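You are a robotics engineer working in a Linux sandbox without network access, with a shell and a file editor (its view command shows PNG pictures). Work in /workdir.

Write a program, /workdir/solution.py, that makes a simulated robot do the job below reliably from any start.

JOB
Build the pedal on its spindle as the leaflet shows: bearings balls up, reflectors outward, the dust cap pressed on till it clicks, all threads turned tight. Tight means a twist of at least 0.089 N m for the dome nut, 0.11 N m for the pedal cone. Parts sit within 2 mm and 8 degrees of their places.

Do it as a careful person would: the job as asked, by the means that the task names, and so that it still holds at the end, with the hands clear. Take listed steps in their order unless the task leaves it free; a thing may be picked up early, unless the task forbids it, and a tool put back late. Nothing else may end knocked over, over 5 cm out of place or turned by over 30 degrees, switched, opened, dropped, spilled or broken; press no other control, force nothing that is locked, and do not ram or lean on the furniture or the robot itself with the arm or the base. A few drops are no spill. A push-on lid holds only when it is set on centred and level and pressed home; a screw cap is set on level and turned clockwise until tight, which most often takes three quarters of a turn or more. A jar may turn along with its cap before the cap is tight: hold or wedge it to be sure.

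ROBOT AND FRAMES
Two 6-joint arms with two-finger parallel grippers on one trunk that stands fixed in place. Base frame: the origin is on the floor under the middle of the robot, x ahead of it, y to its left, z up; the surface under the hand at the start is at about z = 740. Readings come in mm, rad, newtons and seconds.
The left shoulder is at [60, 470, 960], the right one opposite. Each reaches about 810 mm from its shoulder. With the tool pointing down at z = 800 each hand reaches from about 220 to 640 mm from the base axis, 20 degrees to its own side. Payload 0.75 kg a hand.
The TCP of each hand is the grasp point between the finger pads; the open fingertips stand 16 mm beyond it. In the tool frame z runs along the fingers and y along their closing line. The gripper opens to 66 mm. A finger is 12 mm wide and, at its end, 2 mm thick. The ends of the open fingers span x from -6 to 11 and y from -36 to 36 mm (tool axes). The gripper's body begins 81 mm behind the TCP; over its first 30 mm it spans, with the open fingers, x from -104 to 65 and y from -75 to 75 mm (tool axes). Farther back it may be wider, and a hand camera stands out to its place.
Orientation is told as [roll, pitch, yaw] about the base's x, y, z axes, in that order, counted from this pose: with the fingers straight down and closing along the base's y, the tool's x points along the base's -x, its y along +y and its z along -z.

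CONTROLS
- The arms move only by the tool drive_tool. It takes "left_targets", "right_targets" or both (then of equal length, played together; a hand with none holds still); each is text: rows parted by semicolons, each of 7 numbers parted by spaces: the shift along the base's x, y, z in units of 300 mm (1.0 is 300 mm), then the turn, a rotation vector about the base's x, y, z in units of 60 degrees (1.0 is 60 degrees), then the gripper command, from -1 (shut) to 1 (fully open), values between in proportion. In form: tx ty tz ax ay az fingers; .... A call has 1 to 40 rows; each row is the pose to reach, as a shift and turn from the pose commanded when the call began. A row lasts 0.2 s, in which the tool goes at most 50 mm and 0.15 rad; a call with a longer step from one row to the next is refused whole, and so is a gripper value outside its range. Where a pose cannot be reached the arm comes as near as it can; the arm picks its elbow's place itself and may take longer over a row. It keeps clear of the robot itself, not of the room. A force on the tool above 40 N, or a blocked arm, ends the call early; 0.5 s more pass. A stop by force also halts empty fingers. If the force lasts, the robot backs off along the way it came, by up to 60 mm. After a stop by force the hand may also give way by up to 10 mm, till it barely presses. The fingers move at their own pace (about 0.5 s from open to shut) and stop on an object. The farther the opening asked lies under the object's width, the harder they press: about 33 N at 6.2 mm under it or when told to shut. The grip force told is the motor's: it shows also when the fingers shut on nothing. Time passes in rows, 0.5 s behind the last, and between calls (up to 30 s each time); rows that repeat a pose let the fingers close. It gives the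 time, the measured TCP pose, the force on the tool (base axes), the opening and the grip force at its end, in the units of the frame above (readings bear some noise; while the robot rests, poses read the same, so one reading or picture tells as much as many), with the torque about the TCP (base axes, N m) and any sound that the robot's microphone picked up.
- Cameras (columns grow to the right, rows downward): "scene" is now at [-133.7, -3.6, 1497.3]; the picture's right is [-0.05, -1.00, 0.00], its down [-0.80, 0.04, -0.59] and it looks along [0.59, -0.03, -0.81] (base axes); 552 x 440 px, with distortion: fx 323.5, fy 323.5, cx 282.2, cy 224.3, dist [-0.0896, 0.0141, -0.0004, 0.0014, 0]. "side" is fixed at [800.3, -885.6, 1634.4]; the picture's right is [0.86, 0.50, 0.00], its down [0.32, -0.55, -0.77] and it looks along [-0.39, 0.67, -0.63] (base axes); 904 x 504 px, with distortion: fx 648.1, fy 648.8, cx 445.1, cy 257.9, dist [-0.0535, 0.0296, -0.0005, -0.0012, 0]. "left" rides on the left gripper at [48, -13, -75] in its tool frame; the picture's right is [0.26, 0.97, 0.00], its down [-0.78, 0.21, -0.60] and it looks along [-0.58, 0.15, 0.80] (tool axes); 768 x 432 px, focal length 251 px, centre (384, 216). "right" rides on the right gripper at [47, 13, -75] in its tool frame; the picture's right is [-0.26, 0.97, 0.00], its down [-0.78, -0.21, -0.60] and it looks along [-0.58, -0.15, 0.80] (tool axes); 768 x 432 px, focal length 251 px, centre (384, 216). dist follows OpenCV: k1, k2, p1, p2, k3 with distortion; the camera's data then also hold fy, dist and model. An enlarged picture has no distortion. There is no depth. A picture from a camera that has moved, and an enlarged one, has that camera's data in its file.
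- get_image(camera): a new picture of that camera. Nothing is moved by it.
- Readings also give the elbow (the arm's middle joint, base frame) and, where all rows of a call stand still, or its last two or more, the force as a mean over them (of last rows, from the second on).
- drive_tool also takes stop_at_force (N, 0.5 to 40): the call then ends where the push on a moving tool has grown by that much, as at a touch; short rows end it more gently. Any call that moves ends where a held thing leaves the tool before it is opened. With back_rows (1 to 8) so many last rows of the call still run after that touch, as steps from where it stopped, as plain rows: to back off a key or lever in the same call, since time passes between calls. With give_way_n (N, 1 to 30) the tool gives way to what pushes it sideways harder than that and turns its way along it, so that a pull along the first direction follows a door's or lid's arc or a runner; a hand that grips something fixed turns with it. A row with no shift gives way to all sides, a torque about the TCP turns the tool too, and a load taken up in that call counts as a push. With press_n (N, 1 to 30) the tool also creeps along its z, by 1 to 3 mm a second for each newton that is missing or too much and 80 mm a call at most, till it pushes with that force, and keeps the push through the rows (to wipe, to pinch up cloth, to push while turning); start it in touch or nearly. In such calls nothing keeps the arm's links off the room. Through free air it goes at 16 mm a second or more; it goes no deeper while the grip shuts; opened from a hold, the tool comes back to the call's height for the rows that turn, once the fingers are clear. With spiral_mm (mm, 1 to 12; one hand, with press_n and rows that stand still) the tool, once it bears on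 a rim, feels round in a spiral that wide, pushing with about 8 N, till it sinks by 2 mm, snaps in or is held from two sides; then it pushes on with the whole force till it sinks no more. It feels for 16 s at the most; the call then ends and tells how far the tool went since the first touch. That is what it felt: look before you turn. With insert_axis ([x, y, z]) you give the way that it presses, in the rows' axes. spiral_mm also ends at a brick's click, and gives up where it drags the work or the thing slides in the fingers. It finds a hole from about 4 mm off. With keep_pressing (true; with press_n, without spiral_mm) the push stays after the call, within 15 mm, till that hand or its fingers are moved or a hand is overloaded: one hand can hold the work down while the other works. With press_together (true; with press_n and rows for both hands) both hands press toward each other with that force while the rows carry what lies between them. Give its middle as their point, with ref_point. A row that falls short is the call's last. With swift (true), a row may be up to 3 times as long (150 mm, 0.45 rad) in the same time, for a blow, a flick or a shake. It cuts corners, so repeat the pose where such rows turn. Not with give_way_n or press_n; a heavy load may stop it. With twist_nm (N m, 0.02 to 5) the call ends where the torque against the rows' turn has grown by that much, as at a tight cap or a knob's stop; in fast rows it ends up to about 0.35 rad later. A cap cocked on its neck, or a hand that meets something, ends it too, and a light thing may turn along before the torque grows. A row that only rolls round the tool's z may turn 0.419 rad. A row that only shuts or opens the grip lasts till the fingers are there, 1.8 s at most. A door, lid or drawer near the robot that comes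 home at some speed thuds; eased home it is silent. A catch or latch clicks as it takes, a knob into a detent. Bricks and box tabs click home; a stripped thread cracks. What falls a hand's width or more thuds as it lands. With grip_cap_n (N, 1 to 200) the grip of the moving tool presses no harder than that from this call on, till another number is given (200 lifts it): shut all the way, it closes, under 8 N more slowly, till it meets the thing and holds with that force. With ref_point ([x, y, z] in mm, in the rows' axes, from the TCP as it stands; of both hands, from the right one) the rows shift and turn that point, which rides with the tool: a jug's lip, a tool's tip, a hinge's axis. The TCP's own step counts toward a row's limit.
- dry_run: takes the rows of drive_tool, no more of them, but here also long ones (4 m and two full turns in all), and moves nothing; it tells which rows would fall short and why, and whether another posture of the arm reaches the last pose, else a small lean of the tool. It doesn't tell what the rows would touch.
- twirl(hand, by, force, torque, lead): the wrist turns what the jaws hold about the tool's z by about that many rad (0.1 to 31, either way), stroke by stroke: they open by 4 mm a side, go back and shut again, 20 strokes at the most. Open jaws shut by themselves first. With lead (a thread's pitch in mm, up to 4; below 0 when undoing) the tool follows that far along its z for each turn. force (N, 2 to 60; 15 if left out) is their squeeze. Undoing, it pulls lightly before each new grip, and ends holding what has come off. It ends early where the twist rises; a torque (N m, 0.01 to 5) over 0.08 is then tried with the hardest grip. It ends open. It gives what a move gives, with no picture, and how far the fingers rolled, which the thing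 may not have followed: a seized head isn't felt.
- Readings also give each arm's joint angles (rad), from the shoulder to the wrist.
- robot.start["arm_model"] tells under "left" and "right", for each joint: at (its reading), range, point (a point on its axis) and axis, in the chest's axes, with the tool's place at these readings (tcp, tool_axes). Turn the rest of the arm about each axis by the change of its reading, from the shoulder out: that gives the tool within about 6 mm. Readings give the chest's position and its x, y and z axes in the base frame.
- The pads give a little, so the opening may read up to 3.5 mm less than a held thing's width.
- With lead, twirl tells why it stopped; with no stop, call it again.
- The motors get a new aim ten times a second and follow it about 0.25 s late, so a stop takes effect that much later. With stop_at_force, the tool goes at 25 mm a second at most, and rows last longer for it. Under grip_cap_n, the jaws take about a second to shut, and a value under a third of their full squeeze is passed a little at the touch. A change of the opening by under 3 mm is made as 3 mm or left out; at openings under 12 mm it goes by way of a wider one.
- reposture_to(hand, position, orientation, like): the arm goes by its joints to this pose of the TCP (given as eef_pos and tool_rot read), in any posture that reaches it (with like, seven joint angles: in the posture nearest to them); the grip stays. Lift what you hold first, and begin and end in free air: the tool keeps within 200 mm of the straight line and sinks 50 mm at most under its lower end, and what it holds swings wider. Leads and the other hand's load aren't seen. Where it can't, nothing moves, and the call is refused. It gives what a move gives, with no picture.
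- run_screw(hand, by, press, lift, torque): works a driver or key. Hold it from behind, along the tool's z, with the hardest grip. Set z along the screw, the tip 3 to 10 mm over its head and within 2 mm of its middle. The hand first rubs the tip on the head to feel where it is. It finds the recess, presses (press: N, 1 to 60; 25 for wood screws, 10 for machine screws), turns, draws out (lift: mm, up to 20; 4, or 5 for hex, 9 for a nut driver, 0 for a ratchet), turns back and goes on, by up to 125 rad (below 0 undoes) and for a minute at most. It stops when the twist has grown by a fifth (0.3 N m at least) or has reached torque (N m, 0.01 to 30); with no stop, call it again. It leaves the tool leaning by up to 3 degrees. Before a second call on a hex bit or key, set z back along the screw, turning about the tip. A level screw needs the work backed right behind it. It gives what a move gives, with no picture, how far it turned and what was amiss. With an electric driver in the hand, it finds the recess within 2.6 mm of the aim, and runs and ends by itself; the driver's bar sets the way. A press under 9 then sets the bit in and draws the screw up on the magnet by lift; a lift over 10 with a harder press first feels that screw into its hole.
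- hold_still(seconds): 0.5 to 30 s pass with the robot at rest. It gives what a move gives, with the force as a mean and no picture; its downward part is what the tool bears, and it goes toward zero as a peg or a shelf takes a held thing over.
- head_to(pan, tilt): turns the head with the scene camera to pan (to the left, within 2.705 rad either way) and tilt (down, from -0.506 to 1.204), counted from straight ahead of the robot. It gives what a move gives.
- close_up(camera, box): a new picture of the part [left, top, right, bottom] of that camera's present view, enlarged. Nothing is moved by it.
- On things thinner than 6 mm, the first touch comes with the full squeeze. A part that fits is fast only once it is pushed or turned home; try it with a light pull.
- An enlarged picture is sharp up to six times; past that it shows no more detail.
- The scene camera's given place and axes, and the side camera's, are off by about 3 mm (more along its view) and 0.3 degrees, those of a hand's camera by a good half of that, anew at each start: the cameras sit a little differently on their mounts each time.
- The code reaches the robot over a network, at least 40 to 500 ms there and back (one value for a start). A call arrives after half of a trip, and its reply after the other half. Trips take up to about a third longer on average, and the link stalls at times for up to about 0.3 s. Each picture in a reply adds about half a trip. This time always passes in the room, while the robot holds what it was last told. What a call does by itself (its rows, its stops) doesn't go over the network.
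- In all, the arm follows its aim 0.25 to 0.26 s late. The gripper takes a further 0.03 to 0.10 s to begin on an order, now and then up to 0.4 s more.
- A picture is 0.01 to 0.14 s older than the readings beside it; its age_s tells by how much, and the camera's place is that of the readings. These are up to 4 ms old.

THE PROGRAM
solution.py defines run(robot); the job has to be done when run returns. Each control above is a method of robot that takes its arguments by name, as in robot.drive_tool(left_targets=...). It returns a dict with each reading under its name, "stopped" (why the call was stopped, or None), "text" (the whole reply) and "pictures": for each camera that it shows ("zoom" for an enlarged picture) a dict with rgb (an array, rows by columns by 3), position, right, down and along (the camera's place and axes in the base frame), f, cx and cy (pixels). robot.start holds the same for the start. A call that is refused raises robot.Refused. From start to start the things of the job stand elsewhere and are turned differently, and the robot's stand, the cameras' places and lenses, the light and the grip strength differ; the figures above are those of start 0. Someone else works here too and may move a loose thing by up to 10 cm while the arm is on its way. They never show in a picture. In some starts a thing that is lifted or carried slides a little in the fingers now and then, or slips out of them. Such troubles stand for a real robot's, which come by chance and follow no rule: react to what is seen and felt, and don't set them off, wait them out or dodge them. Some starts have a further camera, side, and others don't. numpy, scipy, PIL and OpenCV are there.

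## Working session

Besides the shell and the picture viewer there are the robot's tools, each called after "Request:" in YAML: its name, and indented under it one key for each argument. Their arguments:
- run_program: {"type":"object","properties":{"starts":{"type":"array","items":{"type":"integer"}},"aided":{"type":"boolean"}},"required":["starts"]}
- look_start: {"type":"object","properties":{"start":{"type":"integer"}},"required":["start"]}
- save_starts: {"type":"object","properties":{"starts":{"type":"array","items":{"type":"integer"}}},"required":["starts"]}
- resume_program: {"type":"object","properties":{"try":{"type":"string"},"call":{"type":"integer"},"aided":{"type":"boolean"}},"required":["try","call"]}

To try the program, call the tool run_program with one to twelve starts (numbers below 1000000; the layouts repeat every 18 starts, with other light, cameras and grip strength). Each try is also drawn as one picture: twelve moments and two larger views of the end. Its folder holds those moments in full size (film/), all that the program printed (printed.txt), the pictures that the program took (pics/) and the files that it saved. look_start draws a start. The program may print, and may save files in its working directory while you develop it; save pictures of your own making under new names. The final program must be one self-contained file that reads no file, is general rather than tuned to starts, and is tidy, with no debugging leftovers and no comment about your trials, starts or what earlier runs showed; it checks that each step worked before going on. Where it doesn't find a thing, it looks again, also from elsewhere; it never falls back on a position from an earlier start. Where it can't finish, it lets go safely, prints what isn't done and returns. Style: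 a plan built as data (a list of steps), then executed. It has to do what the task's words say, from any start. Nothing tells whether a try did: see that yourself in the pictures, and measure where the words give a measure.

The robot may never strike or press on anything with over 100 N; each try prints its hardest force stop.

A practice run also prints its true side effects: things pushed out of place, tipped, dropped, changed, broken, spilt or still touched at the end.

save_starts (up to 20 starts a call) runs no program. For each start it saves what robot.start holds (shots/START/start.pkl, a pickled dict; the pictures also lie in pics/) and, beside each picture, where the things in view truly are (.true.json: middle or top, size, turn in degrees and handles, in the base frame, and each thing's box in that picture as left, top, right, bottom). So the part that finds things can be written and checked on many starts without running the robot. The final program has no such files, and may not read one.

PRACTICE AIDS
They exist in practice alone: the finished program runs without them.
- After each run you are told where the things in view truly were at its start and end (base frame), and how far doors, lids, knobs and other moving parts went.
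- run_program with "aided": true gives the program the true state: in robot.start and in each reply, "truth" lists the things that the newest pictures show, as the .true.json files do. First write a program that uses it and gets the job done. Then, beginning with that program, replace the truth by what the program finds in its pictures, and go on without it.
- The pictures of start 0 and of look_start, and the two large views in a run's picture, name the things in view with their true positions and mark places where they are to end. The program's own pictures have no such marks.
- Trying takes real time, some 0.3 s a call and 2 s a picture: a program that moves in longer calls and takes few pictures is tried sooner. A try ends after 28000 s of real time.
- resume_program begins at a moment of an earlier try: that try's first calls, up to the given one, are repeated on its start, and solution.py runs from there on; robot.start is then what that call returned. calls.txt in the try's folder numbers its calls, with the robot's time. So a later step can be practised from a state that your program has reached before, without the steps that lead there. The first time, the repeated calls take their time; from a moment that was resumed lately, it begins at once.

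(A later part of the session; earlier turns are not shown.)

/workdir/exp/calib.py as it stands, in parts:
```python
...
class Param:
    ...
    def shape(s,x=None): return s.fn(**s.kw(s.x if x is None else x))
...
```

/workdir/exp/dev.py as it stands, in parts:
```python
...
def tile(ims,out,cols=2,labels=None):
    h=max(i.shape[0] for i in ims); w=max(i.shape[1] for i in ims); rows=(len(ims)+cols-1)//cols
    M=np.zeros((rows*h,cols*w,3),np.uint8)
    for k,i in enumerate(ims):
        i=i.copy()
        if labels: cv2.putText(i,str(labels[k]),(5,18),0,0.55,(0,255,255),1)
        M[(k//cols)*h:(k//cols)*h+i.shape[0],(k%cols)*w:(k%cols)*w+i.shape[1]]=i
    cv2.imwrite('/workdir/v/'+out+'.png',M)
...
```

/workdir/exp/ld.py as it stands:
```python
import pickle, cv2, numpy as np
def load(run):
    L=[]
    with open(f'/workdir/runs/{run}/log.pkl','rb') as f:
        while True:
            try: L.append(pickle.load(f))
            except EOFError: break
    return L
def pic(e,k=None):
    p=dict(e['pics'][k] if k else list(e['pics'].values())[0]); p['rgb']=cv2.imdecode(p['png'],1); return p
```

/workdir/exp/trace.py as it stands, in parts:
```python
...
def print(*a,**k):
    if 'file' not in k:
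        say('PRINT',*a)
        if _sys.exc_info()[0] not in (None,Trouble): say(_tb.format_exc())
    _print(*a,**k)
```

```bash
cd /workdir && cat src/50_bench.py src/45_finding.py; cat exp/harness.py exp/trace.py exp/e10.py exp/e12.py; ls runs/039_start5 | head -50; du -sh runs/039_start5
```

```text
# ---------------------------------------------------------------- what is on the table

WORK_AREA = np.vstack([(470, 0, TABLE) + box(500, 1000, 0), (850, 0, TABLE + 270)])
FOUND = 0.42


class Bench:
    """What is known of the things on the table, and the looking that keeps it true."""

    def __init__(self, robot):
        self.robot = robot
        self.arms = [Arm(robot, name) for name in ("left", "right")]
        self.lens = Picture(robot.start["pictures"]["scene"])
        self.ground, self.furniture, self.parts = Ground(), [Body(platform_shape(), pose())], []
        self.head = self.jig = self.foreign = None

    @property
    def fitted(self):
        return [part for part in self.parts if part.seat is not None]

    def bodies(self, *without):
        """Everything that stands on the table."""
        left_out = [*without, *(arm.part for arm in self.arms), *(part for part in self.parts if not part.found)]
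        return [body for body in (self.jig, *self.ground.mats, *self.furniture, *self.parts) if body and body not in left_out]

    def glance(self, points):
        """The head camera's enlarged view of these points."""
        return Sight([enlarged(self.robot, "scene", self.lens, carry(inverse(self.head), points))], self.head)

    def survey(self):
        self.furniture, self.parts = self.furniture[:1], []
        for arm in self.arms:
            arm.go_home()
        for pan, tilt in ((0.0, 0.92), (0.2, 0.82), (-0.2, 1.0)):
            self.robot.head_to(pan=pan, tilt=tilt)
            self.head = Picture(self.robot.get_image(camera="scene")["pictures"]["scene"]).told
            if self.find_landmarks():
                break
        else:
            raise Trouble("the jig and the two mats were not all found")
        for mat in self.ground.mats:
            sight = self.glance(carry(mat.pose, box(MAT[0] + 150, MAT[1] + 200, 90)))
            for kind, posts in dict(KIT)[mat.shape]:
                part = Part(kind.shape, mat.pose, name=kind.name, kind=kind, perches=[mat.pose @ pose(post) for post in posts])
                self.seek(part, sight)
                self.parts.append(part)
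        self.foreign = KDTree(Finder(self.glance(WORK_AREA), self.ground, self.bodies(*self.furniture)).foreign())

    def find_landmarks(self):
        """Finds the jig, the mats and the leaflet, and by them corrects the head camera's pose."""
        whole, found, plain_mat = self.glance(WORK_AREA), [], mat_shape([], [])
        for shape, period in ((JIG.shape, HALF), (plain_mat, HALF), (plain_mat, HALF), (leaflet_shape(), WHOLE)):
            found.append(Finder(whole, Ground(), self.furniture + found).find(shape, period))
        if min(body.support for body in found) < 0.15:
            return False
        for k, shapes in enumerate(([JIG.shape], dict(KIT), dict(KIT))):
            finder = Finder(self.glance(found[k].surroundings(25)), Ground(), self.furniture)
            options = [finder.refine(shape, found[k].pose @ upright(0, 0, 0, yaw), 3) for shape in shapes for yaw in (0, HALF)]
            found[k] = max(options, key=lambda body: body.support)
            whole.pictures.append(finder.picture)
        found, whole.spread = [body.moved(spread=doubt(5, 0, 0, 2)) for body in found], doubt(3, 4, 0.3, 0.3)
        fit([whole], found, self.furniture, (6, 4, 3, 3))
        jig, *mats, leaflet = (body.moved() for body in found)
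        if min(body.support for body in (jig, *mats)) < 0.5 or mats[0].shape is mats[1].shape:
            return False
        self.head, self.ground, self.jig = whole.pose, Ground(mats), Part(jig.shape, jig.pose, name=JIG.name, kind=JIG)
        self.furniture.append(leaflet)
        return True

    def match(self, part, sight):
        """The best match for the part in a picture."""
        finder, kind = Finder(sight, self.ground, self.bodies(part)), part.kind
        best = finder.find(kind.shape, kind.period, (), part.perches)
        if best.support < 0.55 and kind.sides:
            best = finder.find(kind.shape, kind.period, kind.sides, part.perches)
        return best

    def seek(self, part, sight):
        """Looks for a part with the head camera: in this picture, else all over the table. Tells whether it is found."""
        areas = sorted(itertools.product((310, 560), (-400, -135, 135, 400), (TABLE,)), key=lambda middle: norm(middle - part.place))
        best = None
        for sight in itertools.chain([sight], (self.glance(middle + box(330, 350, 40)) for middle in areas)):
            body = self.match(part, sight)
            if 0.25 < body.support < 0.55:
                body = self.match(part, self.glance(body.surroundings(20)))
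            best = body if best is None or body.support > best.support else best
            if best.support > FOUND:
                break
        if best.support > 0.33:
            part.adopt(best)
        part.found = best.support > 0.33
        return part.found

    def track_landmarks(self):
        """Finds the jig and the mats anew with the head camera; what they carry goes with them."""
        for landmark in (self.jig, *self.ground.mats):
            riders = self.fitted if landmark is self.jig else [
                part for part in self.bodies(self.jig, *self.ground.mats, *self.furniture) if landmark.gap(part.place[None])[0] < 12]
            finder = Finder(self.glance(landmark.surroundings(25)), Ground(), self.furniture)
            best = finder.refine(landmark.shape, landmark.pose, 3)
            if best.support < 0.5:
                rough = Finder(self.glance(landmark.surroundings(130)), Ground(), self.furniture).find(landmark.shape, HALF)
                turned = upright(0, 0, 0, HALF * round((yaw_of(landmark.pose) - yaw_of(rough.pose)) / HALF))
                finder = Finder(self.glance(rough.surroundings(25)), Ground(), self.furniture)
                best = max(best, finder.refine(landmark.shape, rough.pose @ turned, 2), key=lambda body: body.support)
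            if best.support < 0.25:
                raise Trouble("the jig or a mat was not found")
            change = upright(*best.place[:2], landmark.place[2], yaw_of(best.pose)) @ inverse(landmark.pose)
            if norm(carry(change, landmark.corners) - landmark.corners, axis=1).max() > 2.5:
                for body in (landmark, *riders):
                    body.pose = change @ body.pose
                for part in riders:
                    part.perches = [change @ perch for perch in part.perches]

    def guide(self, step):
        """What the step's part goes on."""
        return min((part for part in self.fitted if part.kind is step.guide), key=lambda part: abs(part.seat[0, 3] - step.x), default=self.jig)

    def landmark_near(self, point):
        return min([self.jig, *self.ground.mats], key=lambda body: body.gap(point[None])[0])

    def look(self, arm, anchor, close=None, needed=0.3):
        """Takes a picture and a close one of these points, and finds by the anchor where the hand is."""
        if arm.mount is arm.told_mount and not arm.load:
            arm.align_camera()
        sight, bodies = arm.sight([arm.picture()]), self.bodies()
        expected = sight.pose
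        sight.spread = 2 * sight.spread
        if settle_on(sight, [anchor], sight, bodies) < 0.45:
            sight.pose = expected
        if close is not None:
            sight.pictures.append(arm.picture(carry(expected @ inverse(sight.pose), close)))
        aids = [body.moved(spread=doubt(1.5, 0.2, 0, 0.4)) for body in [self.jig, *self.ground.mats] if body is not anchor]
        aids += [part.moved(spread=doubt(0.3, 0.15, 0.2, 1)) for part in self.fitted if anchor is self.jig]
        covariance = fit([sight], [anchor, *aids], bodies, (6, 3, 3), {sight: expected})[sight]
        if anchor.support < needed:
            raise Trouble(f"the {anchor.name or 'mat'} is not where it was")
        if anchor.support > 0.45:
            hand = sight.pose @ inverse(arm.mount)
            arm.linkage.learn(arm.told, hand, doubt_at(covariance, hand[:3, 3] - sight.pose[:3, 3]))
        sight.pose, sight.spread = arm.hand @ arm.mount, None
        return sight

    def refit(self, sight, part, spread, turns=1):
        """The part as it best fits the close picture; several turns of it may be tried."""
        sight, middle = replace(sight, pictures=sight.pictures[-1:]), pose(part.shape.bounds[0])
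        if not part.kind.period:
            unturned = np.eye(6) - 0.99 * block_diag(np.zeros((3, 3)), np.outer(part.pose[:3, 2], part.pose[:3, 2]))
            turns, spread = 1, unturned @ spread @ unturned
        starts = [part.pose @ middle @ upright(0, 0, 0, k * part.kind.period / turns) @ inverse(middle) for k in range(turns)]
        best = max((part.moved(start, spread) for start in starts), key=lambda body: settle_on(sight, [body], body, self.bodies(part)))
        best.spread = fit([sight], [best], self.bodies(part), (3,), {best: part.pose} if turns == 1 else None)[best]
        return best

    def study(self, arm, part, afresh):
        """Looks at a part on the table from the hand, and corrects its pose."""
        if part is self.jig:
            self.look(arm, part)
            return
        sight = self.look(arm, self.landmark_near(part.place), part.surroundings(14 if afresh else 7), 0)
        best = self.refit(sight, part, part.spread + doubt(2.5, 0.7, 0.4, 3), 4 if afresh else 1)
        if best.support < 0.55 and afresh:
            best = max(best, self.match(part, sight), key=lambda body: body.support)
        if best.support < FOUND:
            raise Trouble(f"the {part.name} is not where it was")
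        part.adopt(best)


# ---------------------------------------------------------------- finding things

class Ground:
    """The table with the mats on it."""

    def __init__(self, mats=()):
        self.mats = list(mats)

    def beyond(self, points):
        """The level way from the nearest mat to each point."""
        ways = np.full(np.shape(points), 1e4)
        for mat in self.mats:
            local = carry(inverse(mat.pose), points)
            way = (local - np.clip(local, -MAT / 2, MAT / 2)) * (1, 1, 0) @ mat.pose[:3, :3].T
            ways = np.where((norm(way, axis=-1) < norm(ways, axis=-1))[..., None], way, ways)
        return ways

    def height(self, points, margin=0.0):
        return TABLE + MAT[2] * (norm(self.beyond(points), axis=-1) <= margin)

    def rested(self, shape, axes, spots):
        """Poses of the shape as it lies, turned so, at each spot; over the edge of a mat it leans."""
        corners = shape.corners @ axes.T
        foot = corners[corners[:, 2] < corners[:, 2].min() + 1]
        middle = np.r_[(corners.min(0) + corners.max(0))[:2] / 2, corners[:, 2].min()]
        ways = self.beyond(spots)
        distances, spans = norm(ways, axis=1), (unit(ways) @ (foot - middle).T).max(1)
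        slopes = ((distances > 0) & (distances < spans)) * np.minimum(0.75, MAT[2] / np.maximum(distances + spans, 1))
        turns = Rotation.from_rotvec(np.cross(UP, unit(ways)) * np.arcsin(slopes)[:, None]).as_matrix()
        frames = np.tile(np.eye(4), (len(spots), 1, 1))
        frames[:, :3, :3] = turns @ axes
        frames[:, :3, 3] = np.c_[spots[:, :2], self.height(spots) + spans * slopes] - turns @ middle
        return frames


class Finder:
    """Looks for shapes all over one picture, outside what is known already."""

    def __init__(self, sight, ground, known):
        self.sight, self.picture, self.ground, self.known = sight, sight.pictures[-1], ground, list(known)
        self.open = np.ones((1, *self.picture.colours.shape[1:]), np.float32)
        for body in self.known:
            if body not in ground.mats:
                pixels = np.clip(sight.pixels(self.picture, body.corners), -5000, 5000)
                cv2.fillConvexPoly(self.open[0], cv2.convexHull(np.int32(pixels + 1.5)), 0.2)

    def spots(self, pitch):
        """A grid over what the picture shows of the table within the arms' reach."""
        grid = np.mgrid[190:700:pitch, -620:620:pitch, TABLE:TABLE + 1].reshape(3, -1).T
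        return grid[self.picture.shows(self.sight.pixels(self.picture, grid))]

    def rate(self, shape, frames, pitch):
        """Rough scores for poses that are all turned about alike."""
        sight, picture = self.sight, self.picture
        body = Body(shape, pose(frames[:, :3, 3].mean(0), frames[0, :3, :3]))
        views = (inverse(sight.pose) @ frames @ inverse(body.pose))[:, :3].astype(np.float32)

        def pixels_of(points, chosen):
            return picture.project(np.float32(np.c_[points, np.ones(len(points))]) @ views[chosen].transpose(0, 2, 1))

        points, materials = sight.faces(body)
        pixels = pixels_of(points, slice(None))
        openness = picture.lookup(self.open, 0, pixels)
        scores = (picture.lookup(picture.colours, materials, pixels) * openness).sum(1) / (len(points) + 0.5)
        best = np.argsort(-scores)[:1 + len(frames) // 6]
        points, _, normals, weights, _ = sight.samples(body, picture)
        some = slice(None, None, 1 + len(points) // 120)
        shrink = int(np.clip(0.6 * pitch * picture.f / norm(body.place - sight.pose[:3, 3]), 2, 8))
        edges = picture.edginess(pixels_of(points[some], best), normals[some], shrink) @ weights[some] / (weights[some].sum() + 1)
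        scores[best] = scores[best] + 4 * np.maximum(edges, 0) * (0.3 + scores[best])
        return scores

    def starts(self, shape, rest, period, pitch, keep):
        """The best few distinct poses of the shape in one way of lying."""
        spots, rough, chosen = self.spots(pitch), [], []
        count = int(period * norm(np.ptp(shape.corners @ rest.T, axis=0)[:2]) / 3 / pitch) + 1
        for yaw in np.arange(count if len(spots) else 0) * period / count:
            frames = self.ground.rested(shape, rz(yaw) @ rest, spots)
            scores = self.rate(shape, frames, pitch)
            rough += [(scores[k], frames[k].copy()) for k in np.argsort(-scores)[:60]]
        marks = shape.corners[::1 + len(shape.corners) // 12]
        for _, frame in sorted(rough, key=lambda entry: -entry[0]):
            if len(chosen) < keep and all(norm(carry(frame, marks) - carry(other, marks), axis=1).mean() > 1.7 * pitch for other in chosen):
                chosen.append(frame)
        return chosen

    def find(self, shape, period, sides=(), perches=()):
        """The shape at its likeliest pose: on one of the perches, else upright or on one of its sides."""
        for body in (self.refine(shape, frame, 1.0) for frame in perches):
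            if body.support > 0.36 and self.sight.likeness(body, self.known, self.open) > 0.3:
                return replace(body, support=body.support + 0.2)
        pitch = 2.0 + norm(shape.corners[:, :2], axis=1).max() / 16
        starts = self.starts(shape, np.eye(3), period, pitch, 9) + [frame for side in sides for frame in self.starts(shape, side, WHOLE, pitch, 4)]
        bodies = [self.refine(shape, frame, pitch) for frame in starts]
        if self.ground.mats and max([body.support for body in bodies], default=0) < 0.7:
            bodies += [self.refine(shape, frame, pitch, askew=True) for frame in starts]
        bodies.sort(key=lambda body: -body.support)
        return next((body for body in bodies if not self.clashes(body)), Body(shape, pose()))

    def refine(self, shape, frame, pitch, askew=False):
        swing = pitch / norm(np.ptp(carry(frame, shape.corners), axis=0)[:2]) * 2 / DEG
        body = Body(shape, frame, doubt(pitch, 3, 12, swing) if askew else doubt(pitch, 0.2, 0.2, swing))
        settle_on(self.sight, [body], body, self.known, keep=2)
        body.spread = fit([self.sight], [body], self.known, (3,), {body: frame})[body]
        body.support *= self.credit(body) * (0.9 if askew else 1)
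        return body

    def credit(self, body):
        """Near 1 if the body is in view, has its colours and stands out against the table or a mat."""
        picture, pixels = self.picture, self.sight.pixels(self.picture, body.cloud)
        in_view = np.mean(picture.shows(pixels) & ~self.sight.hidden(body.cloud, self.known))
        ways = np.array(polygon(0, 0, 1, 24))
        rim = pixels[np.argmax(ways @ pixels.T, 1)] + 4 * ways
        rim = np.vstack([rim, (rim + np.roll(rim, 1, 0)) / 2])
        bare = picture.lookup(picture.colours, WOOD, rim) + picture.lookup(picture.colours, RED, rim)
        apart = np.maximum(bare, 0.7 - picture.lookup(self.open, 0, rim)).mean()
        return min(1, 0.3 + in_view) * min(1, 0.35 + apart) * (0.3 + 0.7 * self.sight.likeness(body, self.known, self.open))

    def clashes(self, body):
        core = np.vstack([body.cloud, (body.cloud + body.middle) / 2])
        return any(np.mean(other.gap(core) < -0.3) > 0.12 for other in self.known)

    def foreign(self):
        """Spots that show neither bare table nor a known thing, and all that lie beyond the table's near edge."""
        colours, spots = self.picture.colours, self.spots(6)
        plain = cv2.medianBlur(np.uint8(colours[WOOD] + colours[RED] + (self.open[0] < 1) > 0.3), 5)
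        odd = self.picture.lookup(plain[None], 0, self.sight.pixels(self.picture, spots)) == 0
        halves = (spots @ heading(angle * DEG) < reach for angle in range(-25, 26) for reach in range(180, 400, 4))
        return spots[odd | max(halves, key=lambda half: np.sum(odd[half & (spots[:, 0] > 220)] - 0.3))]




# ================= development harness
import os as _os, pickle as _pickle, time as _time, sys as _sys
START = int(_os.getcwd().split('start')[-1]) if 'start' in _os.getcwd() else -1
_T0 = _time.time()
np.set_printoptions(suppress=True, linewidth=200, precision=2)
cv2.setNumThreads(1)
def say(*a):
    with open('say.txt', 'a') as f: print(f'[{Rec.n}]', *a, file=f)
class Rec:
    n = 0
    truth = []
    def __init__(s, robot):
        s._r = robot; s.start = robot.start; s.Refused = robot.Refused; s._rec('start', {}, robot.start)
    def _rec(s, name, kw, r):
        e = {k: v for k, v in r.items() if k != 'pictures'}; e.update(call=name, kw=kw, n=Rec.n, real=_time.time() - _T0, cpu=_time.process_time())
        e['pics'] = {c: {**{k: v for k, v in p.items() if k != 'rgb'}, 'png': cv2.imencode('.jpg', p['rgb'], [cv2.IMWRITE_JPEG_QUALITY, 93, cv2.IMWRITE_JPEG_SAMPLING_FACTOR, cv2.IMWRITE_JPEG_SAMPLING_FACTOR_444])[1]} for c, p in r.get('pictures', {}).items()}
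        if 'truth' in r: Rec.truth = r['truth']
        with open('log.pkl', 'ab') as f: _pickle.dump(e, f)
    def __getattr__(s, name):
        def call(**kw):
            if _os.path.exists('STOP') or _os.path.exists('/workdir/STOP'): raise KeyError('stopped by hand')
            r = getattr(s._r, name)(**kw); Rec.n += 1; s._rec(name, kw, r)
            odd = [l for l in r['text'].split('\n') if not l.startswith(('left', 'right', 'time_s', 'chest', 'head', 'stops so far'))] if name not in ('get_image', 'close_up') else []
            if odd: say('  !', name, ' | '.join(odd)[:400])
            return r
        return call

# ---- tracing (development only)
import traceback as _tb
K6=np.array([1,1,1,57.3,57.3,57.3])
def _f(v,n=1): return '['+' '.join(f'{x:.{n}f}' for x in np.ravel(v))+']'
def _hs(h): return f"lean{np.degrees(np.arccos(min(1,-h[2,2])))*(1 if h[2,0]<=0 else -1):.0f} az{np.degrees(np.arctan2(-h[0,1],h[1,1])):.0f}"
def _tr(part,frame):
    c=[t for t in Rec.truth if part.name.split()[-1] in t['name']]
    if not c: return ''
    t=min(c,key=lambda t:norm(t['centre']-carry(frame,part.shape.bounds[0]))); j=[u for u in Rec.truth if 'spindle' in u['name']]
    return 'TRUE '+_f(np.array(t['centre'])-([*j[0]['centre'][:2],740] if j else 0),0)+f" tilt {t['tilt']} yaw {wrap(t['yaw']-(j[0]['yaw'] if j else 0),360):.0f}"
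def _wrap(cls,name,before=None,after=None):
    fn=getattr(cls,name)
    def w(self,*a,**k):
        st=before(self,*a,**k) if before else None
        r=fn(self,*a,**k)
        if after: after(self,r,st,*a,**k)
        return r
    setattr(cls,name,w)
def _draw(sight,bodies,others,tag,k=-1):
    p=sight.pictures[k]; im=cv2.cvtColor(p.rgb,cv2.COLOR_RGB2BGR)
    for b in bodies:
        for u in sight.samples(b,p,[*bodies,*others])[1]: cv2.circle(im,tuple(int(v) for v in np.round(u*16)),14,(0,255,0),-1,cv2.LINE_AA,4)
    _os.makedirs('ov',exist_ok=True); cv2.imwrite(f'ov/{Rec.n:04d}_{tag}.jpg',im,[1,80])
def _look(b,sight,h0,arm,anchor,*a,**k):
    say(f' look {anchor.name or "mat"} {anchor.support:.2f}',_f(difference(arm.hand,h0)*K6)); _draw(sight,[anchor],b.bodies(),'w',0)
_wrap(Bench,'look',lambda b,arm,*a,**k:arm.hand,_look)
def _refit(b,r,st,sight,part,*a,**k):
    say(f'  refit {part.name} {r.support:.2f}',_f(difference(r.pose,part.pose)*K6)); _draw(sight,[r],b.bodies(part),'r')
_wrap(Bench,'refit',None,_refit)
def _match(b,r,st,part,sight,*a,**k):
    say(f'  match {part.name} {r.support:.2f}',_f(r.place,0),f'tilt {tilt_of(r.pose)/DEG:.0f}'); _draw(sight,[r],b.bodies(part),'m'+part.name[:3])
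_wrap(Bench,'match',None,_match)
_so=settle_on
def settle_on(sight,bodies,mover,others=(),**k):
    p=mover.pose; r=_so(sight,bodies,mover,others,**k)
    if norm(sight.pose[:3,3])<150:
        say(f'  inhand {getattr(mover,"name","mount")} {r:.2f}',_f(difference(mover.pose,p)*K6),'at',_f(mover.pose[:3,3])); _draw(sight,bodies,others,'h')
    return r
def _plan(p,m,t,*a,**k):
    if m: say(f'PLAN {p.part.name}: {m.arm.name} w{m.grip.width} pitch{m.pitch/DEG:.0f} pick {_hs(p.part.pose@m.hold)} put {_hs(m.goal@m.hold)} at {_f(m.goal[:3,3],0)} final={m.final} cost {m.cost:.1f} cpu {_time.process_time()-t:.1f}')
for _n in('next_move','towing','putting_away'): _wrap(Planner,_n,lambda *a,**k:_time.process_time(),_plan)
_wrap(Arm,'settle',lambda *a,**k:Rec.n,lambda arm,r,n,goal,point=(0,0,FINGER_TIP),*a,**k:say(f'  settle {Rec.n-n}',_f(arm.miss(goal,point)*K6)))
_wrap(Arm,'glide',None,lambda arm,r,n,goal,*a,**k:say('  glide',_f(arm.miss(goal,(0,0,12))*K6),'F',_f(arm.read('wrist_force'),0),arm.gap,*([f"push {-k['push'][2]:.0f} z {carry(arm.hand,(3.5,0,16.5))[2]-740:.1f}"] if 'push' in k else [])))
_wrap(Arm,'set_fingers',lambda arm,*a,**k:arm.hand,lambda arm,r,h,o,**k:say(f'  fingers {o:.1f} -> {arm.gap} {arm.read("gripper_force")}N',_f(difference(arm.hand,h)*K6)))
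_wrap(Fitter,'inspect',None,lambda w,seat,st,*a,**k:say('  >> off seat',_f(difference(w.arm.hand@w.arm.load.pose,w.seat)*K6),'gates',[round(g.z-w.step.z,1) for g in w.step.gates],_tr(w.arm.part,w.arm.hand@w.arm.load.pose)))
_wrap(Worker,'travel',lambda *a:_time.process_time(),lambda w,r,t,goal:say('  travel',_f(goal[:3,3],0),'miss',_f(w.arm.miss(goal,(0,0,0))*K6,0),f'cpu {_time.process_time()-t:.1f}'))
_wrap(Arm,'go_home',None,lambda arm,r,st:say('  bands',_f(arm.bands.errors*1e3)))
_wrap(Fitter,'unseated',None,lambda w,r,st,h:say(f'  SEATED {r:.1f} from {h:.0f}',w.part.name,f'{w.part.support:.2f}',_f(difference(w.part.pose,w.seat)*K6),_tr(w.part,w.part.pose)))
_wrap(Fitter,'push_down',None,lambda w,r,st,goal,*a:say('  NOTE pushed',_f(w.arm.miss(goal,(0,0,16))*K6),_f(w.arm.read('wrist_force'),0)))
_wrap(Arm,'roll',None,lambda arm,r,st,angle,*a,**k:say(f'  roll {angle:.2f} q6 {arm.q[5]:.3f} tw {arm.twist:.2f}',arm.gap,r or ''))
def _trouble(self,msg): Exception.__init__(self,msg); say('TROUBLE',msg)
Trouble.__init__=_trouble
class _P(_pickle.Pickler):
    def persistent_id(s,o):
        if isinstance(o,Rec): return 'robot'
        if isinstance(o,type) and globals().get(o.__name__) is o and o.__module__==Body.__module__: return o.__name__
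        return _IDS.get(id(o))
_OBJ={n:v for n,v in list(globals().items()) if isinstance(v,Kind)}; _OBJ.update({n+'.s':v.shape for n,v in list(_OBJ.items())}); _OBJ.update({f'mat{i}':k[0] for i,k in enumerate(KIT)}); _IDS={id(v):n for n,v in _OBJ.items()}
def snapshot(bench,tag):
    for l in [bench.lens]+[a.lens for a in bench.arms]: l.rgb=l.light=l.tensor=None
    for a in bench.arms: a.reply={k:v for k,v in a.reply.items() if k!='pictures'}
    with open(f'snap_{Rec.n}.pkl','wb') as f: _P(f).dump((bench,tag,Rec.n))
    say(f'===== {tag} {PLAN[tag].title} real {_time.time()-_T0:.0f} cpu {_time.process_time():.0f}')
def restore(robot,path):
    class U(_pickle.Unpickler):
        def persistent_load(s,n): return robot if n=='robot' else _OBJ.get(n) or globals()[n]
    bench,tag,Rec.n=U(open('/workdir/runs/'+path,'rb')).load(); return bench,tag
_wrap(Worker,'carry_out',lambda w:snapshot(w.bench,PLAN.index(w.step)))
_wrap(Fitter,'recover',lambda w,a:say('RECOVER',a,_tr(w.part,w.part.pose)))
_wrap(Worker,'put_down',lambda w:w.arm.part,lambda w,r,part:say('  PUT',_f(part.place,0),f'tilt {tilt_of(part.pose)/DEG:.0f}',_tr(part,part.pose)))
def _track(b,r,st): say('TRACK',*[_f(difference(l.pose,p)[[0,1,5]]*[1,1,57.3],0) for l,p in zip([b.jig,*b.ground.mats],st)],'jig at',_f(b.jig.place[:2],0),f'{yaw_of(b.jig.pose)/DEG:.0f}',[(t['centre'][:2],t['yaw']) for t in Rec.truth if 'spindle' in t['name']],_SUP[-6:])
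_SUP=[]
_wrap(Finder,'refine',None,lambda f,r,st,*a,**k:_SUP.append(round(float(r.support),2)))
_wrap(Bench,'track_landmarks',lambda b:[_SUP.clear()]and[l.pose for l in [b.jig,*b.ground.mats]],_track)
_print=print
def print(*a,**k):
    if 'file' not in k:
        say('PRINT',*a)
        if _sys.exc_info()[0] not in (None,Trouble): say(_tb.format_exc())
    _print(*a,**k)
_run=run
def run(robot):
    try: _run(Rec(robot))
    except Exception: say(_tb.format_exc())
def run(robot):
    robot=Rec(robot); path,*last=open('/workdir/exp/snap.txt').read().split(); b,tag=restore(robot,path)
    try:
        for step in PLAN[tag:int(last[0])+1 if last else None]:
            if not step.worker(b,step).carry_out(): break
    except Exception: say(_tb.format_exc())
calls.txt
film
film.png
log.pkl
ov
pics
printed.txt
say.txt
snap_0.pkl
snap_1059.pkl
snap_1196.pkl
snap_1275.pkl
snap_13.pkl
snap_218.pkl
snap_290.pkl
snap_34.pkl
snap_371.pkl
snap_407.pkl
snap_461.pkl
snap_598.pkl
snap_702.pkl
snap_743.pkl
snap_799.pkl
snap_83.pkl
snap_857.pkl
solution.py
351M	runs/039_start5
```

```bash
cd /workdir && cat exp/cut.sh; cat exp/st.py; cat exp/calls.py; cat exp/dev.py; exp/cut.sh 039_start5 1275 1480 'xxxx' | cut -c1-170 | grep -v 'look \|glide' | head -120
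```

```text
#!/bin/bash
# cut.sh RUN a b [drop-regex]: log lines of calls a..b
awk -F'[][]' -v a=$2 -v b=$3 '$2+0>=a && $2+0<=b' /workdir/runs/$1/say.txt | grep -vE "^ |${4:-look|inhand|refit}" | cut -c1-150
"status of the runs with this number prefix: calls per step, troubles, final truth errors"
import sys,re,glob
Z={'seal':35,'bearing':(40,117),'studded plate':82.5,'barrel':78,'tread block':78,'reflector':81,'outer plate':115,'washer':115,'dome nut':123,'cone':125,'dust cap':124}
for d in sorted(sum([glob.glob(f'/workdir/runs/{a}*') for a in sys.argv[1:]],[]),key=lambda d:(d.split('/')[-1][:3],int(d.split('start')[-1]))):
    try: T=open(d+'/say.txt').read().split('\n')
    except OSError: continue
    n=[int(m[1]) for l in T if (m:=re.match(r'\[(\d+)\] =====',l))]; last=max([int(m[1]) for l in T if (m:=re.match(r'\[(\d+)\]',l))]); s=int(d.split('start')[-1])
    print(d.split('/')[-1],f'L{s%18}',last,' '.join(str(b-a) for a,b in zip(n,n[1:]+[last])),'BUILT' if any('pedal is built' in l for l in T) else '')
    seated=None
    for l in T+['=====']:
        if 'SEATED' in l: seated=l
        if '=====' in l and seated:
            m=re.search(r'from \S+ ([a-z ]+) .*TRUE \[\S+ \S+ (\S+)\] tilt (\d+)',seated)
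            if m and (min(abs(float(m[2])-z) for z in (Z[m[1]] if isinstance(Z[m[1]],tuple) else [Z[m[1]]]))>1.1 or 3<int(m[3])<177): print('    BAD',seated[:150])
            seated=None
        if ('PRINT' in l and 'is built' not in l) or 'Error' in l or ('heard' in l and 'snap' not in l) or 'left the tool;' in l or 'passed its limit' in l and '!' in l: print('   ',re.sub(r'PRINT |  ! drive_tool |; the commanded.*|\(the readings.*','',l)[:130])
from dev import *
L=load(sys.argv[1]); a,b=int(sys.argv[2]),int(sys.argv[3]); t0=0
for e in L[1:]:
    if not a<=e['n']<=b: continue
    if 'time_s' not in e or e['pics'] and e['call']!='start': print(e['n'],e['call']); continue
    kw=dict(e['kw']); h='left' if 'left_targets' in kw or kw.get('hand')=='left' else 'right'
    rows=kw.pop(h+'_targets','0 0 0 0 0 0 0').split(';'); r=np.array(rows[-1].split(),float)*[300,300,300,60,60,60,33]+[0,0,0,0,0,0,33]
    f=lambda v,n=1:'['+' '.join(f'{x:.{n}f}' for x in v)+']'
    print(e['n'],h[0],f"n{len(rows)}",f(r),f(e[h+'_eef_pos']),f(np.array(e[h+'_tool_rot'])/DEG),'g',e[h+'_finger_gap'],e[h+'_gripper_force'],'F',f(e[h+'_wrist_force'],0),np.array(e[h+'_wrist_torque'])[2],kw or '',(e['stopped'] or '')[:40])
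import sys,glob,os,pickle,json,time
sys.path.insert(0,'/workdir/exp')
from ld import *
for _f in sorted(glob.glob('/workdir/src/[0-9]*.py')): exec(compile(open(_f).read(),_f,'exec'))
np.set_printoptions(suppress=True,linewidth=170,precision=2)
def draw(sight,bodies,k=0,others=(),scale=1,gamma=1.0):
    p=sight.pictures[k]; im=cv2.cvtColor(p.rgb,cv2.COLOR_RGB2BGR)
    if gamma!=1: im=(255*(im/255.)**gamma).astype(np.uint8)
    im=cv2.resize(im,None,fx=scale,fy=scale,interpolation=cv2.INTER_CUBIC)
    for b in bodies:
        P,px,n,w,_=sight.samples(b,p,[*bodies,*others])
        for u in px: cv2.circle(im,tuple(int(v) for v in np.round(((u+.5)*scale-.5)*16)),16,(0,255,0),-1,cv2.LINE_AA,4)
    return im
def tile(ims,out,cols=2,labels=None):
    h=max(i.shape[0] for i in ims); w=max(i.shape[1] for i in ims); rows=(len(ims)+cols-1)//cols
    M=np.zeros((rows*h,cols*w,3),np.uint8)
    for k,i in enumerate(ims):
        i=i.copy()
        if labels: cv2.putText(i,str(labels[k]),(5,18),0,0.55,(0,255,255),1)
        M[(k//cols)*h:(k//cols)*h+i.shape[0],(k%cols)*w:(k%cols)*w+i.shape[1]]=i
    cv2.imwrite('/workdir/v/'+out+'.png',M)
def lookat(p,pose_,centre,yaw,size,res=4):
    "orthophoto of the level z=centre[2]"
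    g=np.mgrid[-size[1]/2:size[1]/2:1/res,-size[0]/2:size[0]/2:1/res]
    P=carry(upright(*centre,yaw),np.dstack([g[1],-g[0],0*g[0]]))
    return cv2.cvtColor(cv2.remap(p.rgb,p.project(carry(inverse(pose_),P)).astype(np.float32),None,cv2.INTER_CUBIC),cv2.COLOR_RGB2BGR)
MOUNT={'left':np.array([[0.2559, -0.7759, -0.5766, 46.821], [0.9667, 0.2053, 0.1527, -12.9257], [-0.0001, -0.5965, 0.8026, -75.7129], [0.0, 0.0, 0.0, 1.0]]),
'right':np.array([[-0.2559, -0.7759, -0.5766, 47.4625], [0.9667, -0.2053, -0.1527, 12.1135], [0.0001, -0.5965, 0.8026, -74.6591], [0.0, 0.0, 0.0, 1.0]])}
def toolpose(st,h): return pose(st[h+'_eef_pos'],Rotation.from_euler('xyz',st[h+'_tool_rot']).as_matrix()@TOOL_DOWN)
_FS={s:finger_shape(s) for s in(1,-1)}
def riders(h,gap,M=None): return [Body(_FS[s],inverse(MOUNT[h] if M is None else M)@pose((0,s*gap/2,0))) for s in(1,-1)]

FSH={'pedal spindle':jig_shape,'blue seal':seal_shape,'pedal bearing':bearing_shape,'studded end plate':studded_plate_shape,'pedal barrel':barrel_shape,'rubber tread block':block_shape,'amber reflector':reflector_shape,'outer end plate':outer_plate_shape,'pedal washer':washer_shape,'dome nut':nut_shape,'pedal cone':cone_shape}
def shot_truth(s):
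    out={}
    for f in glob.glob(f'/workdir/shots/{s}/pics/*.true.json'):
        for t in json.load(open(f))['things']: out[(t['name'],tuple(t['centre']))]=t
    return list(out.values())
RUNS={int(os.path.basename(d).split('start')[1])%18:os.path.basename(d) for d in glob.glob('/workdir/runs/01[012]_start*')}
def hand_views(L):
    "(hand, state entry, [picture dicts]) for each arm stand"
    out=[];st=L[0]
    for e in L[1:]:
        if 'left_eef_pos' in e: st=e
        if e['pics'] and e['kw'].get('camera') in('left','right'):
            if out and out[-1][1] is st and out[-1][0]==e['kw']['camera']: out[-1][2].append(e)
            else: out.append((e['kw']['camera'],st,[e]))
    return out
[1275]   bands [-0.5 -7.0 1.2 2.2 0.6 -0.4 -0.2 2.4 1.9 0.1 -0.5 0.7]
[1275] ===== 16 screw on the cone real 3255 cpu 114
[1275] PLAN cone: right w21.4 pitch90 pick lean15 az96 put lean50 az105 at [361 -3 746] final=False cost 9.6 cpu 2.5
[1276]   bands [0.8 -5.5 -0.8 -1.7 0.5 1.7 0.7 -0.7 3.3 0.2 1.1 -0.7]
[1277]   travel [584 -261 826] miss [1 -1 -1 -0 0 0] cpu 0.0
[1279]   refit cone 0.65 [0.9 0.5 -0.0 0.1 0.0 0.4]
[1282]   refit cone 0.65 [0.0 -0.5 -0.3 0.2 0.0 -0.0]
[1282]   settle 0 [-0.1 1.0 -1.4 -0.1 0.1 -0.1]
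[1285]   refit cone 0.68 [-0.1 -0.0 -0.3 0.1 0.0 -0.1]
[1286]   settle 1 [0.1 0.5 0.0 -0.1 0.2 -0.2]
[1287]   fingers 12.4 -> 19.8 32.8N [-0.2 -0.9 0.0 -0.2 0.1 0.1]
[1289]   inhand cone 0.71 [0.7 -0.0 0.1 0.0 0.1 0.3] at [8.8 -0.0 12.7]
[1290]   travel [362 -7 786] miss [-1 2 1 0 -0 -0] cpu 0.1
[1292]   inhand cone 0.68 [-0.0 0.0 -0.0 0.0 0.2 0.3] at [8.8 -0.0 12.7]
[1293]   settle 1 [1.1 1.0 1.2 0.3 -0.3 -0.3]
[1297]   fingers 29.4 -> 29.7 0.1N [-0.2 -0.5 -0.3 -0.2 0.0 -0.1]
[1300]   refit cone 0.79 [1.4 -5.9 0.9 -0.1 -0.1 0.0]
[1300]   PUT [363 -5 741] tilt 0 
[1300] PLAN cone: left w21.4 pitch0 pick lean0 az-105 put lean0 az83 at [419 93 860] final=True cost 0.4 cpu 0.1
[1301]   travel [300 -480 1010] miss [-1 0 -2 -0 0 -0] cpu 0.0
[1302]   bands [0.0 -7.3 0.5 -2.4 1.2 0.0 0.1 1.1 2.7 -0.1 0.6 1.3]
[1303]   bands [-0.5 -7.0 1.2 2.2 0.6 -0.4 -0.2 2.4 1.9 0.1 -0.5 0.7]
[1304]   travel [363 -5 824] miss [1 -1 2 -0 -0 -0] cpu 0.1
[1306]   refit cone 0.77 [-0.4 -0.9 0.3 0.1 0.0 0.0]
[1309]   refit cone 0.69 [-0.2 0.2 0.1 0.0 -0.1 0.0]
[1309]   settle 0 [0.2 -1.3 0.1 -0.1 -0.2 0.1]
[1312]   refit cone 0.68 [-0.3 -0.2 -0.0 -0.0 0.1 -0.0]
[1314]   settle 2 [-0.1 0.9 -0.8 0.0 0.3 -0.3]
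[1315]   fingers 12.4 -> 20.2 26.6N [0.4 -0.8 1.3 -0.2 -0.0 0.0]
[1317]   inhand cone 0.68 [-0.6 -0.1 -1.1 0.3 -0.3 -0.0] at [1.5 -0.1 19.4]
[1318]   travel [419 94 910] miss [1 -1 0 0 -0 -0] cpu 0.2
[1320]   inhand cone 0.70 [-0.2 -0.1 0.3 0.8 -0.7 -0.0] at [1.3 -0.2 19.8]
[1320]   >> off seat [0.1 0.6 29.7 0.4 -0.6 0.2] gates [8.9] TRUE [0 1 154] tilt 180 yaw -155
[1325]   settle 4 [-0.5 -0.0 0.4 -0.0 -0.3 -0.0]
[1327]   inhand cone 0.63 [-0.2 -0.0 0.2 0.5 -0.6 0.0] at [1.1 -0.3 20.0]
[1327]   >> off seat [0.8 -0.0 11.2 0.3 -0.4 0.1] gates [8.9] TRUE [1 0 136] tilt 178 yaw -155
[1327]   settle 0 [-0.5 -0.4 0.7 -0.5 0.2 -0.1]
[1331]   inhand cone 0.73 [-0.0 0.1 -0.1 -0.1 -0.5 -0.0] at [1.0 -0.2 19.9]
[1331]   >> off seat [0.5 -0.1 3.6 1.2 0.0 0.1] gates [8.9] TRUE [1 0 128] tilt 178 yaw -155
[1332]   fingers 12.4 -> 20.2 26.1N [-0.6 0.6 -0.4 0.2 0.2 -0.0]
[1333]   roll 4.92 q6 2.588 tw 0.03 19.6 
[1334]   fingers 26.9 -> 26.6 0.0N [-0.0 -0.0 0.0 -0.0 -0.0 0.1]
[1334]   settle 0 [-0.0 0.0 0.5 0.0 0.0 -0.1]
[1335]   roll -5.24 q6 -2.640 tw -0.06 26.6 
[1337]   refit cone 0.70 [-0.2 -0.1 -0.6 -0.4 -0.1 -0.0]
[1342]   settle 5 [-0.4 0.3 -0.3 -0.6 -0.5 -0.0]
[1343]   fingers 12.4 -> 19.6 32.1N [-0.4 -0.3 -0.0 -0.1 -0.0 -0.1]
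[1344]   fingers 12.4 -> 19.6 32.9N [-0.1 -0.1 -0.4 -0.2 -0.2 -0.0]
[1345]   roll 1.56 q6 -0.899 tw 0.01 19.6 
[1346]   roll 1.56 q6 0.659 tw 0.08 19.6 
[1347]   roll 1.56 q6 2.220 tw 0.08 19.6 
[1348]   roll 0.38 q6 2.597 tw 0.11 19.6 
[1349]   fingers 26.9 -> 26.6 0.0N [0.1 -0.6 0.1 -0.1 0.0 -0.2]
[1349]   settle 0 [-0.1 0.6 0.4 0.1 -0.0 0.2]
[1350]   roll -5.24 q6 -2.629 tw 0.03 26.6 
[1352]   refit cone 0.68 [-0.1 0.1 0.1 0.4 0.1 0.0]
[1354]   settle 2 [0.4 -0.2 0.4 -0.4 -0.4 -0.1]
[1355]   fingers 12.4 -> 20.0 32.6N [0.0 -0.0 -0.4 0.1 -0.0 0.0]
[1356]   fingers 12.4 -> 20.0 32.7N [-0.3 -0.2 -0.0 -0.1 0.1 -0.1]
[1357]   roll 1.56 q6 -0.799 tw 0.05 19.8 
[1358]   roll 1.56 q6 0.764 tw 0.05 19.6 
[1359]   roll 1.56 q6 2.325 tw 0.07 19.6 
[1360]   roll 0.28 q6 2.597 tw 0.08 19.6 
[1361]   fingers 26.9 -> 26.6 0.1N [-0.1 -0.1 -0.0 -0.0 -0.0 0.1]
[1361]   settle 0 [0.1 0.1 0.5 0.0 0.0 -0.1]
[1362]   roll -5.24 q6 -2.628 tw -0.02 26.6 
[1364]   refit cone 0.69 [-0.0 0.1 0.5 0.1 0.1 -0.0]
[1369]   settle 5 [0.2 -0.4 -0.0 -0.4 -0.0 -0.0]
[1370]   fingers 12.4 -> 19.8 32.9N [-0.5 -0.2 0.5 -0.0 0.1 0.0]
[1371]   fingers 12.4 -> 19.8 32.6N [-0.0 -0.4 -0.0 -0.1 0.1 0.1]
[1372]   roll 1.56 q6 -1.000 tw 0.04 19.8 
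[1373]   roll 1.56 q6 0.562 tw 0.03 19.6 
[1374]   roll 1.56 q6 2.127 tw 0.05 19.6 
[1375]   roll 0.47 q6 2.594 tw 0.05 19.6 
[1376]   fingers 26.9 -> 26.6 0.0N [-0.3 -0.4 -0.0 -0.1 0.0 -0.2]
[1376]   settle 0 [0.3 0.4 0.5 0.1 -0.0 0.2]
[1377]   roll -5.24 q6 -2.634 tw -0.05 26.6 
[1379]   refit cone 0.72 [-0.5 -0.1 0.5 0.1 0.1 -0.0]
[1383]   settle 4 [-0.0 0.2 -0.1 -0.1 -0.2 -0.1]
[1384]   fingers 12.4 -> 20.3 33.0N [0.1 0.3 -0.2 0.0 -0.1 0.1]
[1385]   fingers 12.4 -> 20.3 32.6N [0.2 -0.1 -0.1 -0.1 -0.0 -0.1]
[1386]   roll 1.56 q6 -1.145 tw 0.10 20.3 
[1387]   roll 1.56 q6 0.417 tw 0.04 20.3 
[1388]   roll 1.56 q6 1.978 tw 0.05 20.3 
[1389]   roll 0.62 q6 2.602 tw 0.01 20.3 
[1390]   fingers 26.9 -> 27.4 0.0N [0.2 -0.2 0.0 -0.0 -0.1 -0.1]
[1390]   settle 0 [-0.2 0.2 0.5 0.0 0.1 0.1]
[1391]   roll -5.24 q6 -2.620 tw 0.03 27.4 
[1393]   refit cone 0.72 [-0.1 -0.1 -0.0 0.1 -0.0 0.0]
[1394]   settle 1 [-0.1 0.2 -0.6 -0.0 -0.1 0.1]
[1395]   fingers 12.4 -> 20.5 26.7N [0.3 -0.7 -0.0 -0.2 -0.0 -0.1]
[1396]   fingers 12.4 -> 20.5 27.0N [-0.0 0.0 -0.1 -0.0 0.0 -0.0]
[1397]   roll 1.56 q6 -0.982 tw 0.02 20.5 
[1398]   roll 1.56 q6 0.580 tw 0.00 20.5 
[1399]   roll 1.56 q6 2.135 tw 0.04 20.5 
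[1400]   roll 0.46 q6 2.605 tw 0.00 20.5 
[1401]   fingers 26.9 -> 26.5 0.2N [0.6 0.1 -0.1 -0.0 -0.2 -0.1]
[1401]   settle 0 [-0.6 -0.1 0.6 0.0 0.2 0.1]
[1402]   roll -5.24 q6 -2.621 tw 0.01 26.5 
[1404]   refit cone 0.66 [-0.1 0.1 0.5 0.1 -0.1 0.0]
[1407]   settle 3 [-0.1 -0.3 -0.5 0.0 -0.4 0.1]
[1408]   fingers 12.4 -> 20.3 32.4N [0.0 -0.0 0.0 0.1 0.0 0.0]
[1409]   fingers 12.4 -> 20.3 32.9N [0.0 0.2 0.0 0.0 0.0 -0.0]
[1410]   roll 1.56 q6 -0.922 tw 0.03 20.3 
[1411]   roll 1.56 q6 0.641 tw -0.01 20.3 
[1412]   roll 1.56 q6 2.202 tw 0.00 20.3 
[1413]   roll 0.40 q6 2.600 tw 0.02 20.3 
[1414]   fingers 26.9 -> 27.4 0.1N [-0.1 -0.0 0.0 0.0 0.0 -0.1]
[1414]   settle 0 [0.1 -0.0 0.5 -0.0 -0.0 0.1]
[1415]   roll -5.24 q6 -2.621 tw 0.02 27.4 
[1417]   refit cone 0.72 [0.1 0.1 -0.0 -0.1 0.0 0.0]
[1418]   settle 1 [-0.0 -0.2 0.6 -0.1 -0.4 0.1]
[1419]   fingers 12.4 -> 19.6 32.6N [-0.1 -0.1 -1.6 0.1 0.1 0.1]
[1420]   fingers 12.4 -> 19.6 32.1N [-0.0 0.0 -0.1 -0.0 0.0 -0.0]
[1421]   roll 1.56 q6 -1.149 tw 0.01 19.6 
[1422]   roll 1.56 q6 0.410 tw -0.01 19.6 
[1423]   roll 1.56 q6 1.965 tw 0.05 19.6 
[1424]   roll 0.63 q6 2.598 tw 0.08 19.6 
[1425]   fingers 26.9 -> 26.6 0.0N [0.2 -0.3 -0.0 -0.1 -0.0 -0.2]
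[1425]   settle 0 [-0.2 0.3 0.5 0.1 0.0 0.2]
```

```bash
cd /workdir && cat exp/ld.py; grep -h "===== 16" runs/039_*/say.txt; for s in 3 4 7 11 1; do grep -A12 "===== 16" runs/039_start$s/say.txt | grep -m3 "refit cone" | tr '\n' ' '; echo; done; ls -la runs/039_start*/log.pkl; ls runs/039_start5/pics | sed -n 1,5p
```

```text
import pickle, cv2, numpy as np
def load(run):
    L=[]
    with open(f'/workdir/runs/{run}/log.pkl','rb') as f:
        while True:
            try: L.append(pickle.load(f))
            except EOFError: break
    return L
def pic(e,k=None):
    p=dict(e['pics'][k] if k else list(e['pics'].values())[0]); p['rgb']=cv2.imdecode(p['png'],1); return p
[1504] ===== 16 screw on the cone real 4271 cpu 117
[1174] ===== 16 screw on the cone real 3285 cpu 115
[1563] ===== 16 screw on the cone real 4180 cpu 140
[1581] ===== 16 screw on the cone real 5403 cpu 116
[1275] ===== 16 screw on the cone real 3255 cpu 114
[1320] ===== 16 screw on the cone real 4387 cpu 136
[1567]   refit cone 0.73 [-0.2 -0.4 0.5 0.1 0.1 0.0] [1570]   refit cone 0.63 [-0.1 -0.5 0.4 0.1 -0.0 -0.0] [1574]   refit cone 0.68 [0.1 0.1 -0.1 -0.0 0.0 0.0] 
[1585]   refit cone 0.46 [-0.2 0.6 -0.3 -0.2 -0.3 -0.2] [1588]   refit cone 0.75 [-0.4 -0.3 -0.0 0.1 -0.2 -0.1] 
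[1324]   refit cone 0.39 [5.0 -4.2 -1.0 0.0 0.0 0.0] [1327]   refit cone 0.75 [-0.0 -0.5 0.1 -0.1 0.5 0.4] 
[1178]   refit cone 0.34 [-1.3 1.3 -0.9 0.5 -0.3 -0.9] [1181]   refit cone 0.69 [-0.4 0.0 0.3 -0.1 0.2 0.2] 
[1508]   refit cone 0.81 [-0.5 0.5 0.9 0.0 0.0 -0.0] [1511]   refit cone 0.73 [-0.3 0.2 0.5 0.1 -0.0 -0.0] [1515]   refit cone 0.73 [-0.1 0.3 0.4 0.1 -0.0 -0.0] 
-rw-r--r-- 1 agent agent 38345366 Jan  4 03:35 runs/039_start1/log.pkl
-rw-r--r-- 1 agent agent 32813862 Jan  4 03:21 runs/039_start11/log.pkl
-rw-r--r-- 1 agent agent 27429060 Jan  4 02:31 runs/039_start13/log.pkl
-rw-r--r-- 1 agent agent 11921210 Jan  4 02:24 runs/039_start2/log.pkl
-rw-r--r-- 1 agent agent 44149958 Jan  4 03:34 runs/039_start3/log.pkl
-rw-r--r-- 1 agent agent 39035808 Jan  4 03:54 runs/039_start4/log.pkl
-rw-r--r-- 1 agent agent 58526203 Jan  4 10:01 runs/039_start5/log.pkl
-rw-r--r-- 1 agent agent 35249222 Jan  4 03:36 runs/039_start7/log.pkl
000_left.json
000_left.png
000_right.json
000_right.png
000_scene.json
```

```bash
cd /workdir && cat > exp/c1.py <<'E'
from dev import *
want={'039_start5':[1279,1282,1285,1289,1300,1306,1309,1312,1317,1320],'039_start3':[1567,1570,1574],'039_start1':[1508,1511,1515]}
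ims=[];lab=[]
for r,ns in want.items():
    L={e['n']:e for e in load(r)}
    for n in ns:
        p=pic(L[n]); im=cv2.cvtColor(p['rgb'],cv2.COLOR_RGB2BGR); print(r,n,im.shape,p['f'])
        h,w=im.shape[:2]; im=im[:, max(0,w//2-h//2):w//2+h//2]
        ims.append(cv2.resize(im,(432,432))); lab.append(f'{r[-2:]} {n}')
tile(ims,'c1',4,lab)
E
cd exp && python3 c1.py
```

```text
039_start5 1279 (432, 768, 3) 1405.7
039_start5 1282 (432, 768, 3) 1504.5
039_start5 1285 (432, 768, 3) 1337.4
039_start5 1289 (432, 768, 3) 1267.0
039_start5 1300 (432, 768, 3) 1405.7
039_start5 1306 (432, 768, 3) 1217.1
039_start5 1309 (432, 768, 3) 1354.1
039_start5 1312 (432, 768, 3) 1177.5
039_start5 1317 (432, 768, 3) 1140.3
039_start5 1320 (432, 768, 3) 1062.0
039_start3 1567 (432, 768, 3) 1274.4
039_start3 1570 (432, 768, 3) 1388.8
039_start3 1574 (432, 768, 3) 1258.7
039_start1 1508 (432, 768, 3) 1274.4
039_start1 1511 (432, 768, 3) 1405.7
039_start1 1515 (432, 768, 3) 1234.5
```

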